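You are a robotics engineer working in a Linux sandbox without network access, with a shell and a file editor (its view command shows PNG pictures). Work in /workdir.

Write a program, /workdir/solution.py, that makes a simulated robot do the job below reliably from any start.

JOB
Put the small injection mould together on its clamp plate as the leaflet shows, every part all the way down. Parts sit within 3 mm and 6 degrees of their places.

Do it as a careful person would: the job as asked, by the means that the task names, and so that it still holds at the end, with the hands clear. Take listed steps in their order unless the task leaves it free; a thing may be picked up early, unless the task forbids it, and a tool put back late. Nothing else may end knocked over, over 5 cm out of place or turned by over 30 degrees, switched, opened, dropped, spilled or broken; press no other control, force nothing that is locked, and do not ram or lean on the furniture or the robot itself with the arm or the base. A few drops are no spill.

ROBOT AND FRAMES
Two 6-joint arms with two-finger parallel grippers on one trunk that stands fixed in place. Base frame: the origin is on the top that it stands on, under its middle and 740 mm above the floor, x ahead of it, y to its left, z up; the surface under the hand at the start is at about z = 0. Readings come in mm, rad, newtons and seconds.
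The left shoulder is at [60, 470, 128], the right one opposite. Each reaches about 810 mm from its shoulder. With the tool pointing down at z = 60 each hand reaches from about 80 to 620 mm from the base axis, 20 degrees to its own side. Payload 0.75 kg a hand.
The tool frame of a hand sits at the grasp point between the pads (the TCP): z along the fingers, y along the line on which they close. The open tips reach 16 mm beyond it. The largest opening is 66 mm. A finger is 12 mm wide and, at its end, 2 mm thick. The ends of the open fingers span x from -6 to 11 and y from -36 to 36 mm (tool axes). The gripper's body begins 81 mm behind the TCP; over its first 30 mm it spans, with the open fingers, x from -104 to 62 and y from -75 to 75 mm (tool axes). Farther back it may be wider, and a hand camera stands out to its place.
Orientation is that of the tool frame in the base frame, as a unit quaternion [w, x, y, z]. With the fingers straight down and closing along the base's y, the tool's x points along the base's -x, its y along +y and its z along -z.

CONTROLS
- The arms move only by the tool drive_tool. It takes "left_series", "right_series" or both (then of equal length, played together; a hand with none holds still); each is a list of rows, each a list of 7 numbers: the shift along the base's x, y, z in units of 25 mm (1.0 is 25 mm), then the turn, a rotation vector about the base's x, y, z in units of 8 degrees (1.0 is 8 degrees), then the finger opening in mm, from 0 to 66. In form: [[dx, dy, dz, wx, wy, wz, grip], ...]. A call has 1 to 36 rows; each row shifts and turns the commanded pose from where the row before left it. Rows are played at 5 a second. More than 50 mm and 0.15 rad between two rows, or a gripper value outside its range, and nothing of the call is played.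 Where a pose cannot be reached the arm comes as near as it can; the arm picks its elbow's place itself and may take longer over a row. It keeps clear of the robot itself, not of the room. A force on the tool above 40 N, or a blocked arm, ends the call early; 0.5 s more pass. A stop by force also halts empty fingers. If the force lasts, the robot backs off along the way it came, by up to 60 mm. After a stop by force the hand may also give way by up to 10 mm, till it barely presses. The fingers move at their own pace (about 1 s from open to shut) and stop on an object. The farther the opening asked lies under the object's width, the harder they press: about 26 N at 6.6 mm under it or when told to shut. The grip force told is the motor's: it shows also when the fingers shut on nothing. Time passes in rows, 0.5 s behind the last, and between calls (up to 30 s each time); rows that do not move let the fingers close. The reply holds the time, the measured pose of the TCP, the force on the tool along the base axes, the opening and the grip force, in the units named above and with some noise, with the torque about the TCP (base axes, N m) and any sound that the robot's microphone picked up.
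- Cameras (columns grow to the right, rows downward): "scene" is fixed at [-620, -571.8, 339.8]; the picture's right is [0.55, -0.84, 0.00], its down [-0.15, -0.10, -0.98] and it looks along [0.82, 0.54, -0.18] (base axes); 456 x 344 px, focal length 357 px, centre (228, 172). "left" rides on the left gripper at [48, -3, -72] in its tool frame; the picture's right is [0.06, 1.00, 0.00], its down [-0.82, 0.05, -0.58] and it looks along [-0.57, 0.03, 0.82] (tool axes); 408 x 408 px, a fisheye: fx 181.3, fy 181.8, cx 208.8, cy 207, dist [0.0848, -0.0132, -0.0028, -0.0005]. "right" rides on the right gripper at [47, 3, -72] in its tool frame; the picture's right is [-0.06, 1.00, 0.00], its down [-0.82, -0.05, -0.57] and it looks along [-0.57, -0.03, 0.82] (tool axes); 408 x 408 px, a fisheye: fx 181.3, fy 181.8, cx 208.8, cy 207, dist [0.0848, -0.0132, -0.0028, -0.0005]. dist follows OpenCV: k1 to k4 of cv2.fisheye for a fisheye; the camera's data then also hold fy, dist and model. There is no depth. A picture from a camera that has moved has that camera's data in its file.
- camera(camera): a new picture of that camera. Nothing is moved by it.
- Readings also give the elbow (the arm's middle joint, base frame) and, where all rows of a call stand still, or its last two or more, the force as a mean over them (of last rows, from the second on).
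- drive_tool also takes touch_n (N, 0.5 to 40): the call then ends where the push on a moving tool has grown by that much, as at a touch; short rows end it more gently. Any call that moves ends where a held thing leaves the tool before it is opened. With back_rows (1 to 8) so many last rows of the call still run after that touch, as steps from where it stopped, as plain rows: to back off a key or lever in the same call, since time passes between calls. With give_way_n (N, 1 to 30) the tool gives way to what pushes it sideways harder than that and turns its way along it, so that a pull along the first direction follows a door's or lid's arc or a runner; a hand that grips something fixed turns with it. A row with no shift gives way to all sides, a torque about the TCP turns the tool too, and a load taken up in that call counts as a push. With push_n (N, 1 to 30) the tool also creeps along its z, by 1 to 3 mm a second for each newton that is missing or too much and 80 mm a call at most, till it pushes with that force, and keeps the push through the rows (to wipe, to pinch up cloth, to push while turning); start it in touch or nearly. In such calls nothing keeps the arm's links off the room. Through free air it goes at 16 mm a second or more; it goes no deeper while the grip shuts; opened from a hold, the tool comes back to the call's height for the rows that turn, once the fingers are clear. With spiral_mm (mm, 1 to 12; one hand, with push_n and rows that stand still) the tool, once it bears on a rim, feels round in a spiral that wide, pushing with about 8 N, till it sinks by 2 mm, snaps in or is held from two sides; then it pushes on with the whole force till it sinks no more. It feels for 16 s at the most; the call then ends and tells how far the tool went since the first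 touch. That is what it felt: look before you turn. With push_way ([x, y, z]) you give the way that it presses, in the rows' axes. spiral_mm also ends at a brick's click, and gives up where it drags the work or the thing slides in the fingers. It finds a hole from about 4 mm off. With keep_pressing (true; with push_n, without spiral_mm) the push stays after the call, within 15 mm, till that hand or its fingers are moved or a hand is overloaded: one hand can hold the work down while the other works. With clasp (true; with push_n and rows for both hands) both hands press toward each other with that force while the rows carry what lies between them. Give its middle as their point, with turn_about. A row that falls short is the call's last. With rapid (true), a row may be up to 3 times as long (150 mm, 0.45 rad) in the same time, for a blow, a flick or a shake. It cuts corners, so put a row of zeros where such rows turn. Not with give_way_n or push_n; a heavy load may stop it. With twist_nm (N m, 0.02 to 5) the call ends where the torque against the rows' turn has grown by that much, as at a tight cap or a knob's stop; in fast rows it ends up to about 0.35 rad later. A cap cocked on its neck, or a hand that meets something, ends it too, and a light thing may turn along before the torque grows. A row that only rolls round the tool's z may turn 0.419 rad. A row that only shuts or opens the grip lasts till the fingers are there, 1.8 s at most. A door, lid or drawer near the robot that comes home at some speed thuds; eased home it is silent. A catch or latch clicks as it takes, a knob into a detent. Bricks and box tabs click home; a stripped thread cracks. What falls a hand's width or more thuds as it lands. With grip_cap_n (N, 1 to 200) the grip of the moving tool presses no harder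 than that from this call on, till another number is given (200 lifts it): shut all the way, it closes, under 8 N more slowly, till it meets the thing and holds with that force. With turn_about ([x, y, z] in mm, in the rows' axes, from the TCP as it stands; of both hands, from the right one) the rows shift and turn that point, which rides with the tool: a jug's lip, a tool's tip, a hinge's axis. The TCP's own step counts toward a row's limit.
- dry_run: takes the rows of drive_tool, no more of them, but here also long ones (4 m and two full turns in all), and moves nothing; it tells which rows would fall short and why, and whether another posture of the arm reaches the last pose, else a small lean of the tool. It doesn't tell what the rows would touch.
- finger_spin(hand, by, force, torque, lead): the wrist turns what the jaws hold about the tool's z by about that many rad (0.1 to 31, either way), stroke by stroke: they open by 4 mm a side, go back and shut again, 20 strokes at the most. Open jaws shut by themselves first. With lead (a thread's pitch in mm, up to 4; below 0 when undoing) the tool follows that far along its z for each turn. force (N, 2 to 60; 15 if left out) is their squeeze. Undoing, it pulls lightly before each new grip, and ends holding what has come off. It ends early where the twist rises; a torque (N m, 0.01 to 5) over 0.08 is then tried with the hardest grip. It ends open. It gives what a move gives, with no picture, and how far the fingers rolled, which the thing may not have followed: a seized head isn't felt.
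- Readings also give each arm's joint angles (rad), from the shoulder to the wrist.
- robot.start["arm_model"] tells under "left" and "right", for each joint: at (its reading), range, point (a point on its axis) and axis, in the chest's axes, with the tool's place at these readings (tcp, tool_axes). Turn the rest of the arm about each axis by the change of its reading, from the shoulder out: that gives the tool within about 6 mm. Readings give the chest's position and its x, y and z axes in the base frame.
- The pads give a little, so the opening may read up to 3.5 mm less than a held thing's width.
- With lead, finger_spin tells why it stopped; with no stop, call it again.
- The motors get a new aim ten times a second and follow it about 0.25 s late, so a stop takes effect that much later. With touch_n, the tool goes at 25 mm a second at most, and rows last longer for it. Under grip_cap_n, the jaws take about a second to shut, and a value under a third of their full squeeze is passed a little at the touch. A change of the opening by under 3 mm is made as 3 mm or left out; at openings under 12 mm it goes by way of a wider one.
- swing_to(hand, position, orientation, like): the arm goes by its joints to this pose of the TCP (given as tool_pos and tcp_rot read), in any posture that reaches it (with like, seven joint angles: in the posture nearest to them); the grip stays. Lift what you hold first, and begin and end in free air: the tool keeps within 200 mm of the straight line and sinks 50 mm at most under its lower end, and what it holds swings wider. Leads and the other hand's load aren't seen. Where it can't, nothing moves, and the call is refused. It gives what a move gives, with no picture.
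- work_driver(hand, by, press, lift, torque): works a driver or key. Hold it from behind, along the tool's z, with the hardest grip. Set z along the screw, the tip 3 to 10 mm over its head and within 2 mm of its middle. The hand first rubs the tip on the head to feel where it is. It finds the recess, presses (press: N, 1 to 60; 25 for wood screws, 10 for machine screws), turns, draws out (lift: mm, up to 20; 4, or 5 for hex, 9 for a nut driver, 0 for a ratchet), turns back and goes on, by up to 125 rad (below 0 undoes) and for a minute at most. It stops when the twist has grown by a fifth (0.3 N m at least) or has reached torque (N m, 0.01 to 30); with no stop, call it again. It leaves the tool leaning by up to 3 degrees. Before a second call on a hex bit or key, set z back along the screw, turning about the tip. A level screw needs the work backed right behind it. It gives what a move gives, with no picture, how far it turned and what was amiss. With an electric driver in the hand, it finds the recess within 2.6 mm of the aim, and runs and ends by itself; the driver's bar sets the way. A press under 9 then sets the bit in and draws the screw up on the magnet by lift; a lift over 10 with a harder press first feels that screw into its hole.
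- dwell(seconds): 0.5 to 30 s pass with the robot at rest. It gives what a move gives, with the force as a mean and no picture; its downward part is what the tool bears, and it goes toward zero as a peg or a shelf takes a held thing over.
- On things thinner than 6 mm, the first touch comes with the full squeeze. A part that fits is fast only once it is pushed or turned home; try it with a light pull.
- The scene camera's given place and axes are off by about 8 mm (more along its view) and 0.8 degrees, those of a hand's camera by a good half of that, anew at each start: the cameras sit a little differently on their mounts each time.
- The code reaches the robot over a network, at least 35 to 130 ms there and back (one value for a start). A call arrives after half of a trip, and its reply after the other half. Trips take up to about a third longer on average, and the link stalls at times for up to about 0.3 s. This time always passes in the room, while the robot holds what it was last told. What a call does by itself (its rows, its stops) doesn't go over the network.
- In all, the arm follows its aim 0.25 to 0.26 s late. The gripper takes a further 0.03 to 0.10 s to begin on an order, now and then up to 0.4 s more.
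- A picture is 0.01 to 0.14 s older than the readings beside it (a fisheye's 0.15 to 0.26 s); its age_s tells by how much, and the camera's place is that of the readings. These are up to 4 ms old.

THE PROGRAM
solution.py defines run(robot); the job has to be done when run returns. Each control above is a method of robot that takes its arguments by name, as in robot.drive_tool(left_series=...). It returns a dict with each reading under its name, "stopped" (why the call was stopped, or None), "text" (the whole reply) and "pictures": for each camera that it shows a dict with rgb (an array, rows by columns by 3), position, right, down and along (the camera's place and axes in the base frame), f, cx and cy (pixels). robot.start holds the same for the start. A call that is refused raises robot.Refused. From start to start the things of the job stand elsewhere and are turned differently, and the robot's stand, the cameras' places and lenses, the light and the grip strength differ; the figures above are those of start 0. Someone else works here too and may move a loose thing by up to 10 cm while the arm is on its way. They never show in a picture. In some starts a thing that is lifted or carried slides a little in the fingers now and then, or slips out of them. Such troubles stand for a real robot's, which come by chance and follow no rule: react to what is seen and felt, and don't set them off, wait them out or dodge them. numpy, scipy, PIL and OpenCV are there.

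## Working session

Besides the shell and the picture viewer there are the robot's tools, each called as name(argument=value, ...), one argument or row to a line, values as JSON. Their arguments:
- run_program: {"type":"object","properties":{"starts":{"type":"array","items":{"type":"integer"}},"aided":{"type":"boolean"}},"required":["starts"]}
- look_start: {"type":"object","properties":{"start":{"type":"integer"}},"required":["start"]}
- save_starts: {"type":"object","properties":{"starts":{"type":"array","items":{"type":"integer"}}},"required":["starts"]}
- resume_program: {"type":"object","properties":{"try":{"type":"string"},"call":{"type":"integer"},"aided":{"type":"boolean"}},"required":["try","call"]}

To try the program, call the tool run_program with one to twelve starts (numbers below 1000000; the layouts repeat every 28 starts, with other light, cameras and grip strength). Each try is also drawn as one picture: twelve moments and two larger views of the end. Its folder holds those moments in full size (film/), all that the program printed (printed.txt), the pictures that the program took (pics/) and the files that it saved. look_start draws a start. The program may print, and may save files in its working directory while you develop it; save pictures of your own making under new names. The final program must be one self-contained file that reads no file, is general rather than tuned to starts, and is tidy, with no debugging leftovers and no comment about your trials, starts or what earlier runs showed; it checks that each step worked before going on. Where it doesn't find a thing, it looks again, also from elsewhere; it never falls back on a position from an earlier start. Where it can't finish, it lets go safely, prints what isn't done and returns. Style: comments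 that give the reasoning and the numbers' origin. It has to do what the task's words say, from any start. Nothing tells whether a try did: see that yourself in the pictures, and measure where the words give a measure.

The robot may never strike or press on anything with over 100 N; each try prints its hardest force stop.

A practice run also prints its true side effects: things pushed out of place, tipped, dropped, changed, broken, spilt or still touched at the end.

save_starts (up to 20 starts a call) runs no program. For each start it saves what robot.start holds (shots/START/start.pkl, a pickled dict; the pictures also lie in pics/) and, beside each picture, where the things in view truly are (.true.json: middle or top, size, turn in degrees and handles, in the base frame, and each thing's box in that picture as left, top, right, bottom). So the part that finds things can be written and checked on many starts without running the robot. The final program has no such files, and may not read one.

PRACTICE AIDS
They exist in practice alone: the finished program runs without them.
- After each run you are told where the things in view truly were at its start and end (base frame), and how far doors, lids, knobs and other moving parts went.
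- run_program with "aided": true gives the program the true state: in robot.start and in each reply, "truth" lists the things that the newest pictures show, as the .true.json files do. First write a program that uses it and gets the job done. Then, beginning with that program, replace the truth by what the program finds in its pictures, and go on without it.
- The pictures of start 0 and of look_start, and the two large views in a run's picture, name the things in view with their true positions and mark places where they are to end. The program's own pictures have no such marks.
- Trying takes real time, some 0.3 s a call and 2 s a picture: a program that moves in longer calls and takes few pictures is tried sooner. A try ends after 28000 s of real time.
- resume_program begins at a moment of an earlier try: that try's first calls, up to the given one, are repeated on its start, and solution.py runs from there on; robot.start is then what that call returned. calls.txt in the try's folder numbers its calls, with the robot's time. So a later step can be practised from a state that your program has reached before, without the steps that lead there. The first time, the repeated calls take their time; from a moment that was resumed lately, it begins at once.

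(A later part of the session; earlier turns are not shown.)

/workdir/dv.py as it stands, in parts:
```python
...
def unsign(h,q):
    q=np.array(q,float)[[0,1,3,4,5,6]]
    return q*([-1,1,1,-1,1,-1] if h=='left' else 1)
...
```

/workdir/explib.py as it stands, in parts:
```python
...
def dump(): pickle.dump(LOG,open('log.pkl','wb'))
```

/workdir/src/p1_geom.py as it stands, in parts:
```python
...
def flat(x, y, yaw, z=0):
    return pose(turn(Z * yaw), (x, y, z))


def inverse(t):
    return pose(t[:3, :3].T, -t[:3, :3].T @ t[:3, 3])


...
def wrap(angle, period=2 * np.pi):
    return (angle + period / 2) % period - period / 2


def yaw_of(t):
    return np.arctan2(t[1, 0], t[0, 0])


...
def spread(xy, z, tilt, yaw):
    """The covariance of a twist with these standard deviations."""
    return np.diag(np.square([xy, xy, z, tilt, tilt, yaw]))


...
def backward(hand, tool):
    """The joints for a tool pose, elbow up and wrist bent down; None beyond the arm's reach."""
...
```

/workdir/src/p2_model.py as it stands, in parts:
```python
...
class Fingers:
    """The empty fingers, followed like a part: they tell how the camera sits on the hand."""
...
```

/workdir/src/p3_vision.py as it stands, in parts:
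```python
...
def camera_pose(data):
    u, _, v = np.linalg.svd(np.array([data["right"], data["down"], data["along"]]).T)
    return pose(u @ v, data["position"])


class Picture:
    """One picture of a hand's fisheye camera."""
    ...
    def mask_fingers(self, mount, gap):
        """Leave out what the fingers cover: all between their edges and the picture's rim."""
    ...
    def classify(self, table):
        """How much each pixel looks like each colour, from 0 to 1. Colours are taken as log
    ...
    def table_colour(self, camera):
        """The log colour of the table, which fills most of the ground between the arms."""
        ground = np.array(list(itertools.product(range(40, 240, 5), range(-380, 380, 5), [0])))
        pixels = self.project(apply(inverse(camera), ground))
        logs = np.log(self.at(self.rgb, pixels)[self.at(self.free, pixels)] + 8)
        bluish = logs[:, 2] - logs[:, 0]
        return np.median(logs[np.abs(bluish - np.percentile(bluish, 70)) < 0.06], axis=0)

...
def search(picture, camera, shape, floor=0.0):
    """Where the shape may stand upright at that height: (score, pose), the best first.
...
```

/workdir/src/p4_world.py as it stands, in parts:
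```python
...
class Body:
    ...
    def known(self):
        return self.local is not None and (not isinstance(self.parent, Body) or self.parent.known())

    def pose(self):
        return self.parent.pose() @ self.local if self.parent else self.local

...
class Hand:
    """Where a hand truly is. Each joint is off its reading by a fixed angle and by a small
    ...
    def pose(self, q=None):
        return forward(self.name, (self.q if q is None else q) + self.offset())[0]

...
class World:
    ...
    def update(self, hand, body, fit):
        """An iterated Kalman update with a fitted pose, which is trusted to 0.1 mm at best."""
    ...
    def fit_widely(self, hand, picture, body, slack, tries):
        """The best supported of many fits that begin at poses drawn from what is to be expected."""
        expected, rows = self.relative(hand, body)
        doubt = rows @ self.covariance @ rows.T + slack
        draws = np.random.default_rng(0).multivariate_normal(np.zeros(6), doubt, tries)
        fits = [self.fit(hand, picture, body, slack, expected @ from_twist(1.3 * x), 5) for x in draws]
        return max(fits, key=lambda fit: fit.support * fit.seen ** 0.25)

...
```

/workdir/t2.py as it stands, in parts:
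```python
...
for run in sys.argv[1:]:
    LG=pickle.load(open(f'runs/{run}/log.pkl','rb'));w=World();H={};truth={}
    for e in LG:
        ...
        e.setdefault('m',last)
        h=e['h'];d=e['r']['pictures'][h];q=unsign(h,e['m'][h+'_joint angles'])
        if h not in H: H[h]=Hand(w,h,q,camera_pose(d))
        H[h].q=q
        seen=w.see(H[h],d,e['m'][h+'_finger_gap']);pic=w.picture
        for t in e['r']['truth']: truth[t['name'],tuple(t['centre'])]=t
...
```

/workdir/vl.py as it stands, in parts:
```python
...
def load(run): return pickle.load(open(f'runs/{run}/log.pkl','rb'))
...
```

```bash
cd /workdir; cat > t4.py <<'E'
from dv import *
import dv
from scipy.optimize import least_squares
def truthworld(LG):
    w=World();tr={}
    for e in LG:
        if e['kind']=='pic':
            for t in e['r']['truth']: tr[t['name'],tuple(t['centre'])]=t
    for b in w.bodies:
        if b.parent is None:
            c=[k for k in tr if k[0].endswith(b.shape.name)]
            if c:
                t=tr.pop(c[0]);b.put(flat(*t['centre'][:2],t['yaw']*DEG),None,ON_TABLE+spread(.35,0,0,.006))
    return w
OUT=[]
for run in sys.argv[1:]:
    LG=pickle.load(open(f'runs/{run}/log.pkl','rb'));w=truthworld(LG);H={}
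    for e in LG:
        if e['kind']=='move': last=e['r']
        if e['kind']!='pic' or e['name'][0]=='g': continue
        e.setdefault('m',last)
        h=e['h'];d=e['r']['pictures'][h];q=unsign(h,e['m'][h+'_joint angles']);gap=e['m'][h+'_finger_gap']
        pic=Picture(d)
        new=h not in H
        if new: H[h]=Hand(w,h,q,camera_pose(d))
        hd=H[h];hd.q=backward(h,camera_pose(d)@inverse(hd.nominal_mount))
        if abs(hd.q-q).max()>.1: continue
        hd.fingers.shape=Fingers(gap)
        f=w.fit_widely(hd,pic,hd.fingers,0.,30 if new else 2);w.update(hd,hd.fingers,f)
        pic.mask_fingers(hd.camera.local,gap)
        if new: hd.table=pic.table_colour(hd.camera.pose())
        pic.classify(hd.table)
        w.covariance[hd.slot]=0;w.covariance[:,hd.slot]=0;w.covariance[hd.slot,hd.slot]=np.diag([.04]*6+[0]*6)**2
        cam=hd.camera.pose();fits=[]
        for b in w.bodies:
            if b.parent is None and b.known() and not(run.endswith('29') and b is w.clamp):
                for sc,pl in search(pic,cam,b.shape):
                    if sc>.5 and norm(pl[:2,3]-b.local[:2,3])<45 and not any(o is not b and o.shape is b.shape and o.known() and norm(o.local[:2,3]-pl[:2,3])<norm(pl[:2,3]-b.local[:2,3]) for o in w.bodies):
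                        if abs(wrap(yaw_of(pl)-yaw_of(b.local)))>1.57 and not b.shape.round: pl=pl@flat(0,0,np.pi)
                        if b.shape.round: pl[:3,:3]=b.local[:3,:3]
                        f=w.fit(hd,pic,b,guess=inverse(cam)@pl,reach=4)
                        if f.support>.5: fits.append((b,f))
                        break
        sur=[]
        for b,f in sorted(fits,key=lambda x:-x[1].seen):
            f=w.fit(hd,pic,b,guess=f.pose,reach=3);sur.append(f'{b.shape.name[:6]}:{f.surprise:.1f}');w.update(hd,b,f)
        if len(fits)>=2 or fits and fits[0][0] is w.clamp:
            C=w.covariance[hd.slot,hd.slot][:6,:6].copy()
            OUT.append((run,h,hd.q.copy(),hd.errors[:6].copy(),C))
            if run[:3]=='009':print(run[-2:],e['name'],hd.errors[:6]/DEG,np.sqrt(np.diag(C))/DEG,hd.q,*sur)
pickle.dump(OUT,open('cal.pkl','wb'))
E
python t4.py 009_start{28,29,30,31,33,36,37,39} 005_start0 006_start0 007_start0 | cut -c1-220
```

```text
28 l0 [ 1.78  0.58  0.75  2.16 -0.57  0.6 ] [0.6  0.35 0.34 0.39 0.31 0.7 ] [-1.26 -0.4   1.83 -0.01  1.71  0.31] core p:1.4 clamp :0.9 spacer:1.3 ejecto:1.1
28 l1 [ 0.99  0.68  0.26  1.86 -0.13 -0.02] [0.34 0.37 0.58 0.41 0.45 0.39] [-1.3   0.24  1.13 -0.01  1.77  0.27] clamp :0.6 cavity:0.7 spacer:0.9 spacer:1.1
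28 l3 [ 1.26  1.22  0.08  2.21 -0.61  0.07] [0.27 0.28 0.25 0.3  0.26 0.46] [-1.32 -0.14  2.03 -0.01  1.27  0.25] ejecto:0.4 spacer:1.1
28 r0 [-0.56 -0.23 -0.65  0.28  0.59 -1.4 ] [0.72 0.42 0.51 0.39 0.4  0.74] [ 1.27 -0.4   1.84  0.    1.71 -0.3 ] clamp :1.1 cavity:1.2 locati:1.7 core i:0.4 core i:0.7
28 r1 [-0.31 -0.22 -0.78  0.23  0.61 -1.16] [0.33 0.47 0.64 0.33 0.44 0.32] [ 1.31  0.24  1.14  0.    1.77 -0.27] clamp :1.2 cavity:0.8 parts :0.9 core i:1.1 core i:0.7
28 r2 [ 0.4  -0.25 -1.4  -0.91  1.29 -0.68] [0.31 0.29 0.56 0.46 0.51 0.39] [ 1.08  0.33  1.31 -0.03  1.33  0.2 ] clamp :0.8
28 r3 [ 0.05 -0.07 -0.71 -0.02  0.72 -1.  ] [0.4  0.52 0.46 0.37 0.41 0.56] [ 1.33 -0.14  2.04  0.    1.26 -0.24] cavity:0.7 locati:1.2 core i:0.6
29 l0 [-1.44  0.68 -0.97  0.64 -0.75 -2.26] [0.84 0.73 0.65 0.47 0.43 0.84] [-1.27 -0.4   1.83 -0.01  1.71  0.29] cavity:0.9 parts :1.8 locati:0.9 core i:0.5 core i:1.1
29 l1 [-0.55  0.47 -0.75  0.36 -1.03 -1.36] [0.57 0.55 0.85 0.55 0.59 0.49] [-1.3   0.23  1.13 -0.    1.78  0.27] parts :1.0 spacer:1.1 core i:1.2 core i:0.7
29 l3 [-0.71  0.21 -0.5   0.27 -0.89 -1.38] [0.53 0.58 0.52 0.52 0.45 0.76] [-1.33 -0.14  2.04 -0.    1.26  0.23] parts :0.2 locati:0.5 core i:0.6
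29 r0 [ 0.92 -0.75  0.21  2.08 -1.09  2.96] [0.79 0.77 0.63 0.45 0.41 0.8 ] [ 1.26 -0.4   1.84  0.01  1.71 -0.3 ] core p:2.8 spacer:4.7 spacer:2.7 ejecto:1.7
29 r3 [ 0.16 -0.87  0.69  2.46 -1.58  2.3 ] [0.21 0.26 0.25 0.23 0.24 0.34] [ 1.33 -0.14  2.04  0.01  1.26 -0.24] core p:0.5 ejecto:2.5 spacer:1.8
30 l0 [-0.71 -0.34 -0.19 -0.68 -1.38 -1.94] [0.69 0.37 0.38 0.39 0.29 0.7 ] [-1.26 -0.4   1.83 -0.    1.71  0.3 ] clamp :1.3 cavity:1.5 parts :1.0 locati:0.9 core i:0.6 core i:1.0
30 l1 [-0.43 -0.39  0.04 -0.78 -1.65 -1.71] [0.35 0.45 0.69 0.35 0.47 0.33] [-1.3   0.24  1.12 -0.    1.78  0.26] clamp :0.8 parts :0.9 spacer:1.5 core i:1.1 core i:0.7
30 l3 [-0.72 -0.26 -0.24 -0.72 -1.33 -1.71] [0.28 0.36 0.36 0.26 0.34 0.4 ] [-1.33 -0.15  2.04 -0.    1.26  0.24] cavity:0.1 parts :1.6 core i:0.3 core i:0.8
30 r0 [-1.67 -0.37  0.22  1.73  2.17 -2.48] [0.69 0.45 0.48 0.36 0.37 0.74] [ 1.26 -0.4   1.83  0.01  1.72 -0.31] clamp :1.8 core p:2.8 ejecto:1.7 spacer:0.5
30 r1 [-1.31  0.28 -0.77  1.83  2.94 -2.12] [0.3  0.34 0.49 0.31 0.37 0.31] [ 1.3   0.24  1.12  0.01  1.78 -0.27] core p:0.5 clamp :1.5 spacer:1.6 spacer:0.7 core i:1.3
30 r3 [-2.38 -0.42 -0.01  2.32  2.6  -3.35] [0.29 0.36 0.31 0.28 0.28 0.44] [ 1.32 -0.14  2.03  0.01  1.27 -0.25] ejecto:1.9 spacer:3.1
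31 l0 [ 1.41 -0.59 -0.76 -1.55  1.89 -1.03] [0.81 0.46 0.56 0.43 0.45 0.81] [-1.25 -0.39  1.82 -0.01  1.72  0.31] clamp :1.5 ejecto:2.2 spacer:1.1
31 l1 [ 1.51 -0.12 -1.6  -2.01  2.41 -1.08] [0.3  0.42 0.6  0.31 0.43 0.29] [-1.3   0.24  1.12 -0.01  1.79  0.27] clamp :1.2 core p:3.2 ejecto:1.1 spacer:1.6 core i:0.8
31 l3 [ 1.61 -1.14 -0.55 -1.97  1.97 -0.55] [0.36 0.34 0.28 0.32 0.26 0.49] [-1.31 -0.15  2.03 -0.02  1.28  0.26] ejecto:0.8 spacer:1.3
31 r0 [ 0.11  0.52 -0.66  4.46 -0.5   1.16] [0.9  0.8  0.7  0.47 0.45 0.87] [ 1.26 -0.39  1.81  0.02  1.74 -0.3 ] cavity:2.1 parts :1.2 locati:1.1 core i:0.9
31 r1 [ 1.12  3.06 -5.59  2.89  2.64  1.99] [0.35 0.55 0.92 0.36 0.63 0.33] [ 1.29  0.24  1.11  0.02  1.8  -0.27] clamp :3.7 core p:5.1 core i:4.8 core i:3.0
31 r3 [ 0.36 -0.35 -0.86  3.51  0.07  1.33] [0.28 0.22 0.29 0.26 0.31 0.4 ] [ 1.32 -0.16  2.03  0.02  1.29 -0.25] clamp :1.1 parts :10.7 core i:6.4 core i:3.8
33 l0 [ 1.05 -0.77  0.09 -2.78  0.29  2.88] [0.61 0.42 0.4  0.34 0.31 0.66] [-1.25 -0.39  1.83 -0.01  1.71  0.31] clamp :1.9 core p:0.8 spacer:2.1 ejecto:1.1 spacer:1.5
33 l1 [ 1.01 -0.41 -0.33 -2.81  0.62  2.82] [0.32 0.39 0.59 0.33 0.42 0.3 ] [-1.3   0.24  1.12 -0.01  1.79  0.27] clamp :0.2 spacer:1.0 spacer:1.7 parts :0.9 core i:0.9 core i:0.3
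33 l3 [ 1.05 -0.83  0.23 -2.89  0.34  3.11] [0.21 0.17 0.19 0.21 0.21 0.33] [-1.32 -0.14  2.03 -0.01  1.27  0.24] clamp :0.5 ejecto:2.0 spacer:1.4
33 r0 [ 2.84 -0.19 -1.   -0.79 -1.57  2.22] [0.69 0.43 0.52 0.41 0.39 0.72] [ 1.27 -0.4   1.84  0.    1.71 -0.3 ] clamp :3.3 parts :6.8 locati:3.2 core i:4.4 core i:3.5
33 r1 [ 1.46 -0.33  0.24 -0.5  -2.63  1.15] [0.26 0.43 0.6  0.28 0.42 0.28] [ 1.3   0.24  1.14  0.    1.78 -0.27] clamp :1.2 cavity:1.8 parts :1.1 core i:1.4 core i:1.3
33 r2 [ 0.69 -0.98  1.31 -0.2  -3.23  0.39] [0.19 0.27 0.46 0.29 0.41 0.33] [ 1.08  0.33  1.31 -0.04  1.34  0.2 ] clamp :0.8
33 r3 [ 1.69 -0.67  0.53 -0.43 -2.92  1.31] [0.32 0.42 0.41 0.32 0.37 0.47] [ 1.33 -0.15  2.05  0.    1.26 -0.24] cavity:0.9 locati:1.5 core i:0.7 core i:0.4
36 l0 [-2.75 -1.47  0.91 -0.95 -2.46  0.47] [0.65 0.42 0.38 0.38 0.29 0.65] [-1.27 -0.4   1.84 -0.    1.71  0.3 ] core p:1.4 clamp :5.1 ejecto:4.5 spacer:4.2 spacer:2.7
36 l1 [-0.18 -0.23 -0.56 -1.89 -1.44  2.75] [0.33 0.37 0.59 0.35 0.42 0.29] [-1.31  0.24  1.13 -0.    1.77  0.27] clamp :2.3 spacer:2.5 spacer:1.3 core i:0.5 locati:0.6 core i:1.2
36 l3 [-0.58 -1.52  0.81 -2.   -2.18  2.15] [0.22 0.2  0.25 0.23 0.26 0.36] [-1.33 -0.14  2.03 -0.    1.26  0.24] clamp :1.3 spacer:8.3 spacer:2.7
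36 r0 [ 0.12  0.31 -0.29  0.9   0.32  1.24] [1.28 0.97 0.96 0.66 0.66 1.29] [ 1.28 -0.4   1.84  0.    1.71 -0.29] locati:0.7 parts :0.9 core i:0.6 core i:0.5
36 r1 [-0.34 -0.01  0.05  0.93  0.22  0.9 ] [0.25 0.38 0.51 0.27 0.37 0.27] [ 1.31  0.23  1.15  0.    1.76 -0.26] clamp :0.5 cavity:2.3 parts :0.8 locati:0.8 core i:0.6 core i:1.1
36 r2 [-0.49 -0.1   0.08  0.7   0.16  0.63] [0.28 0.57 1.13 0.48 0.97 0.42] [ 1.08  0.33  1.3  -0.04  1.34  0.21] clamp :0.2
36 r3 [-0.27  0.1  -0.14  0.76  0.5   0.91] [0.22 0.3  0.33 0.2  0.32 0.33] [ 1.33 -0.15  2.04  0.    1.26 -0.24] cavity:0.3 locati:1.9 parts :0.7 core i:0.3 core i:0.5
37 l3 [-0.98 -1.85  1.3  -4.98 -4.76 -5.29] [0.25 0.32 0.32 0.27 0.32 0.44] [-1.32 -0.14  2.03 -0.02  1.27  0.25] ejecto:4.1 core p:1.7
37 r0 [ 0.76  1.32 -1.4  -1.93  0.52  3.18] [0.68 0.45 0.46 0.38 0.34 0.69] [ 1.26 -0.39  1.82  0.02  1.73 -0.31] clamp :1.8 cavity:1.5 parts :1.3 locati:0.9 core i:0.5
37 r1 [ 1.2   0.81 -0.99 -2.4   0.36  3.53] [0.37 0.49 0.77 0.38 0.54 0.35] [ 1.29  0.24  1.12  0.02  1.8  -0.27] clamp :0.4 ejecto:1.5 core i:1.3 core i:0.5
37 r3 [ 1.19  0.79 -0.81 -2.4   0.29  3.82] [0.2  0.18 0.2  0.2  0.21 0.32] [ 1.32 -0.15  2.03  0.02  1.28 -0.25] clamp :0.1 cavity:0.8 parts :1.2 core i:0.3 core i:0.6
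39 l0 [ 0.49  0.73 -1.1   0.1   1.99 -0.2 ] [0.89 0.67 0.6  0.45 0.4  0.88] [-1.27 -0.39  1.83 -0.    1.71  0.3 ] cavity:0.9 parts :0.8 locati:1.3 core i:1.0 core i:0.7
39 l1 [ 1.03  0.38 -0.94 -0.55  1.95  0.49] [0.35 0.47 0.74 0.34 0.52 0.32] [-1.3   0.24  1.13 -0.    1.78  0.27] clamp :0.5 parts :1.6 spacer:0.8 core i:0.8 core i:0.9
39 l3 [ 1.34  0.23 -0.6  -0.5   1.81  0.69] [0.28 0.28 0.27 0.25 0.25 0.4 ] [-1.33 -0.14  2.04 -0.    1.26  0.23] cavity:0.3 parts :0.7 locati:0.8 core i:0.3
39 r0 [ 0.28 -1.69 -1.5   2.03  0.47  0.06] [0.97 0.86 0.65 0.53 0.41 0.96] [ 1.26 -0.41  1.85  0.01  1.71 -0.3 ] core p:1.4 ejecto:1.3 spacer:1.2
39 r1 [-1.   -0.36 -2.27  2.96  0.81 -1.04] [0.33 0.49 0.78 0.34 0.57 0.33] [ 1.3   0.23  1.15  0.01  1.77 -0.27] clamp :1.3 spacer:1.1 parts :1.3 core i:1.3
39 r3 [-0.92 -3.18  0.65  2.83 -0.35 -1.86] [0.22 0.18 0.22 0.22 0.24 0.33] [ 1.33 -0.15  2.04  0.01  1.26 -0.24] clamp :1.5 ejecto:10.7 spacer:4.1
```

```bash
cd /workdir && ls -la . src runs && wc -l src/*.py && cat src/p0_head.py src/p1_geom.py src/p2_model.py
```

```text
.:
total 260
drwxr-xr-x  8 agent agent  4096 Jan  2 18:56 .
drwxr-xr-x 22 root  root   4096 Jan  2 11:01 ..
-rw-r--r--  1 agent agent  1070 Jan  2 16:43 an1.py
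-rw-r--r--  1 agent agent  2771 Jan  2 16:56 an10.py
-rw-r--r--  1 agent agent  1437 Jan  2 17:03 an11.py
-rw-r--r--  1 agent agent   501 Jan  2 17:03 an12.py
-rw-r--r--  1 agent agent   322 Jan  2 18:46 an13.py
-rw-r--r--  1 agent agent  2348 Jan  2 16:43 an2.py
-rw-r--r--  1 agent agent   532 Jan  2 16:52 an3.py
-rw-r--r--  1 agent agent  2850 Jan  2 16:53 an4.py
-rw-r--r--  1 agent agent  1460 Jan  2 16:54 an5.py
-rw-r--r--  1 agent agent   522 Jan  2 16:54 an6.py
-rw-r--r--  1 agent agent   589 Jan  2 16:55 an7.py
-rw-r--r--  1 agent agent  1197 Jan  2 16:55 an8.py
-rw-r--r--  1 agent agent  2840 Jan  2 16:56 an9.py
-rw-r--r--  1 agent agent 48409 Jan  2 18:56 cal.pkl
-rw-r--r--  1 agent agent  1813 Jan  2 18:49 dv.py
-rw-r--r--  1 agent agent  2614 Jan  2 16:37 e2.py
-rw-r--r--  1 agent agent  2494 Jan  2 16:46 e3.py
-rw-r--r--  1 agent agent  1469 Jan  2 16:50 e4.py
-rw-r--r--  1 agent agent  1097 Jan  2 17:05 e5.py
-rw-r--r--  1 agent agent   522 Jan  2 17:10 e6.py
-rw-r--r--  1 agent agent  1825 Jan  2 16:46 explib.py
-rw-r--r--  1 agent agent  1218 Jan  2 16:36 kin.py
-rw-r--r--  1 agent agent   988 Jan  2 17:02 lay.py
-rw-r--r--  1 agent agent 49339 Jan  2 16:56 obs.pkl
drwxr-xr-x  2 agent agent  4096 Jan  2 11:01 pics
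drwxr-xr-x 20 agent agent  4096 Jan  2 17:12 runs
drwxr-xr-x 34 agent agent  4096 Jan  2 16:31 shots
-rw-r--r--  1 agent agent  3565 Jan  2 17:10 solution.py
drwxr-xr-x  2 agent agent  4096 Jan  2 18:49 src
drwxr-xr-x  3 agent agent  4096 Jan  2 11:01 start0
-rw-r--r--  1 agent agent  1275 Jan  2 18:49 t1.py
-rw-r--r--  1 agent agent  1695 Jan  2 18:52 t2.py
-rw-r--r--  1 agent agent   665 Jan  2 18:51 t3.py
-rw-r--r--  1 agent agent  2712 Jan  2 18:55 t4.py
-rw-r--r--  1 agent agent   649 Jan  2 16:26 tool_list.py
-rw-r--r--  1 agent agent  6702 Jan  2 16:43 trk.py
drwxr-xr-x  2 agent agent  4096 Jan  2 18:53 v
-rw-r--r--  1 agent agent   463 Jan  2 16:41 vl.py
-rw-r--r--  1 agent agent   630 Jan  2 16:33 vw.py

runs:
total 80
drwxr-xr-x 20 agent agent 4096 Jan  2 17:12 .
drwxr-xr-x  8 agent agent 4096 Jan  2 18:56 ..
drwxr-xr-x  3 agent agent 4096 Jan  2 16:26 002_start1
drwxr-xr-x  4 agent agent 4096 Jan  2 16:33 004_start0
drwxr-xr-x  4 agent agent 4096 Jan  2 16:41 005_start0
drwxr-xr-x  4 agent agent 4096 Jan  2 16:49 006_start0
drwxr-xr-x  4 agent agent 4096 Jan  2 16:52 007_start0
drwxr-xr-x  4 agent agent 4096 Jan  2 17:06 008_start18
drwxr-xr-x  4 agent agent 4096 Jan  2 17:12 009_start28
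drwxr-xr-x  4 agent agent 4096 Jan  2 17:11 009_start29
drwxr-xr-x  4 agent agent 4096 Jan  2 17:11 009_start30
drwxr-xr-x  4 agent agent 4096 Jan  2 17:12 009_start31
drwxr-xr-x  4 agent agent 4096 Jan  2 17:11 009_start32
drwxr-xr-x  4 agent agent 4096 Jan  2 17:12 009_start33
drwxr-xr-x  4 agent agent 4096 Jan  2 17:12 009_start34
drwxr-xr-x  4 agent agent 4096 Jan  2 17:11 009_start35
drwxr-xr-x  4 agent agent 4096 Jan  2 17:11 009_start36
drwxr-xr-x  4 agent agent 4096 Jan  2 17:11 009_start37
drwxr-xr-x  4 agent agent 4096 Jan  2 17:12 009_start38
drwxr-xr-x  4 agent agent 4096 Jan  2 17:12 009_start39

src:
total 56
drwxr-xr-x 2 agent agent  4096 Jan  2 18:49 .
drwxr-xr-x 8 agent agent  4096 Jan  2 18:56 ..
-rw-r--r-- 1 agent agent   722 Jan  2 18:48 p0_head.py
-rw-r--r-- 1 agent agent  3737 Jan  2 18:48 p1_geom.py
-rw-r--r-- 1 agent agent  6706 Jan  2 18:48 p2_model.py
-rw-r--r-- 1 agent agent 13852 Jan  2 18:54 p3_vision.py
-rw-r--r-- 1 agent agent 12357 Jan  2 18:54 p4_world.py
   17 src/p0_head.py
  123 src/p1_geom.py
  125 src/p2_model.py
  253 src/p3_vision.py
  251 src/p4_world.py
  769 total
"""Put the small injection mould together on its clamp plate, as the leaflet shows.

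The joint readings are degrees off and the holes have 0.4 mm of play, so all is done by sight.
The hand cameras find the parts by colour and shape and then follow their edges. One Kalman
filter holds the pose of every part together with the errors of both arms. Each part is looked
at before it is picked, measured again in the hand, lined up over its pins, lowered until it
sits, let go and looked at once more.

Units are mm, rad and N. Poses are 4 x 4 matrices; a twist is (shift, rotation vector).
"""
import itertools

import cv2
import numpy as np
from scipy.spatial import ConvexHull
from scipy.spatial.transform import Rotation


# ---------------------------------------------------------------------------------------------
# Poses
# ---------------------------------------------------------------------------------------------

X, Y, Z = np.eye(3)
DEG = np.pi / 180
norm = np.linalg.norm


def skew(v):
    return np.array([[0, -v[2], v[1]], [v[2], 0, -v[0]], [-v[1], v[0], 0]])


def turn(v):
    """The rotation matrix of a rotation vector."""
    a, k = norm(v) + 1e-12, skew(v)
    return np.eye(3) + np.sin(a) / a * k + 2 * (np.sin(a / 2) / a) ** 2 * k @ k


def rotvec(r):
    return Rotation.from_matrix(r).as_rotvec()


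def pose(r=np.eye(3), p=(0, 0, 0)):
    t = np.eye(4)
    t[:3, :3], t[:3, 3] = r, p
    return t


def shift(x=0, y=0, z=0):
    return pose(p=(x, y, z))


def flat(x, y, yaw, z=0):
    return pose(turn(Z * yaw), (x, y, z))


def inverse(t):
    return pose(t[:3, :3].T, -t[:3, :3].T @ t[:3, 3])


def apply(t, points):
    return np.asarray(points) @ t[:3, :3].T + t[:3, 3]


def from_twist(x):
    return pose(turn(x[3:]), x[:3])


def to_twist(t):
    return np.r_[t[:3, 3], rotvec(t[:3, :3])]


def adjoint(t):
    """Takes a twist in the frame t to the same motion in the frame that t is given in."""
    a = np.zeros((6, 6))
    a[:3, :3] = a[3:, 3:] = t[:3, :3]
    a[:3, 3:] = skew(t[:3, 3]) @ t[:3, :3]
    return a


def wrap(angle, period=2 * np.pi):
    return (angle + period / 2) % period - period / 2


def yaw_of(t):
    return np.arctan2(t[1, 0], t[0, 0])


def tilt_of(t):
    return np.arccos(np.clip(t[2, 2], -1, 1))


def spread(xy, z, tilt, yaw):
    """The covariance of a twist with these standard deviations."""
    return np.diag(np.square([xy, xy, z, tilt, tilt, yaw]))


# ---------------------------------------------------------------------------------------------
# Kinematics. Joints: waist, shoulder, elbow, forearm roll, wrist pitch, wrist roll.
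# ---------------------------------------------------------------------------------------------

SIDE = {"left": 1, "right": -1}
# Link lengths from robot.start["arm_model"]. The upper arm is cranked by 60 mm in 300.
UPPER_ARM, CRANK, FOREARM, HAND = 305.9, 0.1959, 300.0, 199.7


def shoulder_of(hand):
    return np.array([60.0, 470.0 * SIDE[hand], 128.0])


def forward(hand, q):
    """The tool's pose, and each joint's motion as a twist in the base frame."""
    r, p, motions = np.eye(3), shoulder_of(hand), []
    links = (0 * Z, UPPER_ARM * turn(Y * CRANK) @ Z, FOREARM * Z, 0 * Z, 0 * Z, HAND * Z)
    for angle, axis, link in zip(q, (Z, Y, Y, Z, Y, Z), links):
        motions.append(np.r_[skew(p) @ r @ axis, r @ axis])
        r = r @ turn(axis * angle)
        p = p + r @ link
    return pose(r, p), np.array(motions).T


def backward(hand, tool):
    """The joints for a tool pose, elbow up and wrist bent down; None beyond the arm's reach."""
    wrist = tool[:3, 3] - HAND * tool[:3, 2] - shoulder_of(hand)
    c = (wrist @ wrist - UPPER_ARM ** 2 - FOREARM ** 2) / (2 * UPPER_ARM * FOREARM)
    if abs(c) > 1:
        return None
    bend = np.arccos(c)
    waist = np.arctan2(wrist[1], wrist[0])
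    lean = (np.arctan2(norm(wrist[:2]), wrist[2])
            - np.arctan2(FOREARM * np.sin(bend), UPPER_ARM + FOREARM * c))
    m = (turn(Z * waist) @ turn(Y * (lean + bend))).T @ tool[:3, :3]
    return np.array([waist, lean - CRANK, bend + CRANK, np.arctan2(m[1, 2], m[0, 2]),
                     np.arccos(np.clip(m[2, 2], -1, 1)), np.arctan2(m[2, 1], -m[2, 0])])


def hand_down(yaw, pitch=0.0):
    """A tool pointing down. Its camera is on the side opposite to yaw; a pitch about the line
    on which the fingers close leans it toward the camera's side."""
    return turn(Z * yaw) @ turn(-Y * pitch) @ np.diag([-1.0, 1.0, -1.0])


# ---------------------------------------------------------------------------------------------
# The things. Each frame lies in the middle of the underside, x along the mould's length.
# The sizes are measured from camera pictures of the parts.
# ---------------------------------------------------------------------------------------------

class Shape:
    """A box and upright cylinders (x, y, radius, bottom, top), which hide what is behind them,
    and rims (x, y, radius, height): the circles that show as edges."""

    def __init__(self, name, colour, box=None, cylinders=(), rims=(), outline=None):
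        self.name, self.colour, self.box = name, colour, box
        self.cylinders, self.rims = list(cylinders), list(rims)
        self.round = box is None
        # Length, width and height of the silhouette that the colour search looks for.
        self.outline = outline or box
        self.height = max([box[2] if box else 0] + [c[4] for c in cylinders] + [r[3] for r in rims])
        self.radius = norm(self.outline[:2]) / 2 if box else self.outline[0] / 2

    def edges(self, eye, step):
        """Points on the edges as seen from eye, their directions, and whether each belongs to
        the main body: steel pins mirror their surroundings and often show no edge."""
        pieces = []

        def line(a, b, main):
            a, b = np.array(a, float), np.array(b, float)
            n = max(1, int(norm(b - a) / step))
            along = (np.arange(n)[:, None] + 0.5) / n
            pieces.append((a + (b - a) * along, np.tile((b - a) / norm(b - a), (n, 1)), [main] * n))

        if self.box:
            length, width, height = self.box
            corners = np.array([(1, 1), (-1, 1), (-1, -1), (1, -1)]) * (length / 2, width / 2)
            for a, b in zip(corners, np.roll(corners, 1, axis=0)):
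                line((*a, 0), (*b, 0), True)
                line((*a, height), (*b, height), True)
                line((*a, 0), (*a, height), True)
        for x, y, r, bottom, top in self.cylinders:
            distance = np.hypot(eye[0] - x, eye[1] - y)
            for side in (-1, 1) if distance > 1.2 * r else ():
                a = np.arctan2(eye[1] - y, eye[0] - x) + side * np.arccos(r / distance)
                at = (x + r * np.cos(a), y + r * np.sin(a))
                line((*at, bottom), (*at, top), self.round)
        for x, y, r, z in self.rims:
            n = max(10, int(2 * np.pi * r / step))
            a = (np.arange(n) + 0.5) * 2 * np.pi / n
            pieces.append((np.c_[x + r * np.cos(a), y + r * np.sin(a), 0 * a + z],
                           np.c_[-np.sin(a), np.cos(a), 0 * a], [self.round] * n))
        return [np.concatenate(column) for column in zip(*pieces)]

    def hides(self, eye, points, grown):
        """Which points lie behind the shape, grown by so many mm, as seen from eye."""
        ray = points - eye
        ray[np.abs(ray) < 1e-9] = 1e-9
        spans = []
        if self.box:
            high = np.array(self.box) * (0.5, 0.5, 1) + grown
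            a, b = (np.r_[-high[:2], -grown] - eye) / ray, (high - eye) / ray
            spans.append((np.minimum(a, b).max(1), np.maximum(a, b).min(1)))
        for x, y, r, bottom, top in self.cylinders:
            out = eye[:2] - (x, y)
            square, mixed = (ray[:, :2] ** 2).sum(1), ray[:, :2] @ out
            root = np.sqrt(np.maximum(mixed ** 2 - square * (out @ out - (r + grown) ** 2), 0))
            a, b = (bottom - grown - eye[2]) / ray[:, 2], (top + grown - eye[2]) / ray[:, 2]
            spans.append((np.maximum((-mixed - root) / square, np.minimum(a, b)),
                          np.minimum((-mixed + root) / square, np.maximum(a, b))))
        return np.any([(enter < leave) & (enter < 1) & (leave > 0) for enter, leave in spans], 0)


def pair(x, y, *rest):
    return [(x, y, *rest), (-x, -y, *rest)]


DOWELS = pair(0, 17) + pair(62, 19) + pair(62, -19)
CLAMP = Shape("clamp plate", "grey", (190, 84, 16),
              pair(62, 0, 5, 16, 102.5) + [(x, y, 3, 16, 23) for x, y in DOWELS],
              pair(62, 0, 3, 107) + [(x, y, 2, 24) for x, y in DOWELS])
EJECTOR = Shape("ejector pin plate", "red", (94, 52, 14),
                pair(20, 0, 2.5, 14, 77) + pair(38, 0, 3.5, 14, 62.5),
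                pair(0, 17, 3.4, 14) + pair(20, 0, 1.6, 78) + pair(38, 0, 2.3, 64))
SPRING = Shape("return spring", "blue", None, [(0, 0, 7.7, 0, 30)],
               [(0, 0, 7.7, 0), (0, 0, 7.7, 30), (0, 0, 4.9, 30)], (15.4, 15.4, 30))
SPACER = Shape("spacer block", "black", (24, 56, 44), (), [(0, 0, 5.4, 44)] + pair(0, 19, 3.4, 44))
CORE = Shape("core plate", "grey", (150, 56, 20), (),
             pair(62, 0, 5.35, 20) + pair(38, 0, 4.3, 20) + pair(20, 0, 11, 20))
INSERT = Shape("core insert", "copper", None, [(0, 0, 10.5, 0, 10), (0, 0, 6.5, 10, 23.5)],
               [(0, 0, 10.5, 0), (0, 0, 10.5, 10), (0, 0, 6.2, 24), (0, 0, 2.9, 24)], (21, 21, 12))
CAVITY = Shape("cavity plate", "yellow", (150, 56, 22), (), pair(62, 0, 5.35, 22) + [(0, 0, 6, 22)])
BUSH = Shape("sprue bush", "grey", None, [(0, 0, 5.5, 0, 20), (0, 0, 13, 20, 35)],
             [(0, 0, 13, 20), (0, 0, 12.6, 35.6)], (26, 26, 36))
RING = Shape("locating ring", "black", None, [(0, 0, 26, 0, 11)],
             [(0, 0, 26, 0), (0, 0, 26, 11), (0, 0, 13.4, 11)], (52, 52, 11))
BLOCK = Shape("parts block", "white", (124, 40, 26))
# Where the springs and the bush stand in the parts block's pockets.
POCKETS = {SPRING: [shift(-42, 0, 16), shift(-4, 0, 16)], BUSH: [shift(38, 0, 12)]}

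# A finger's edges as the hand camera sees them, in tool axes with y counted outward from half
# the opening: the end, the inner edge and the outer one.
FINGER_END = (8.8, -0.1, 16.2), (-0.6, -0.1, 16.1)
FINGER_INNER = (-0.6, -0.1, 16.1), (-23, 6, -45)
FINGER_OUTER = (8.8, 3, 16.2), (16.8, 21, -25)
FINGER_KNUCKLE = (23, 11, -40), (23, 17, -40)


def on_finger(points, gap, side):
    return (np.array(points, float) + Y * gap / 2) * (1, side, 1)


class Fingers:
    """The empty fingers, followed like a part: they tell how the camera sits on the hand."""
    name, round, radius = "fingers", False, 60

    def __init__(self, gap):
        self.gap = gap

    def edges(self, eye, step):
        points, directions = [], []
        for line, n in (FINGER_END, 8), (FINGER_INNER, 30), (FINGER_OUTER, 24), (FINGER_KNUCKLE, 8):
            for side in -1, 1:
                a, b = on_finger(line, self.gap, side)
                points.append(a + (b - a) * (np.arange(n)[:, None] + 0.75) / (n + 0.5))
                directions.append(np.tile((b - a) / norm(b - a), (n, 1)))
        points = np.vstack(points)
        return points, np.vstack(directions), np.ones(len(points), bool)
```

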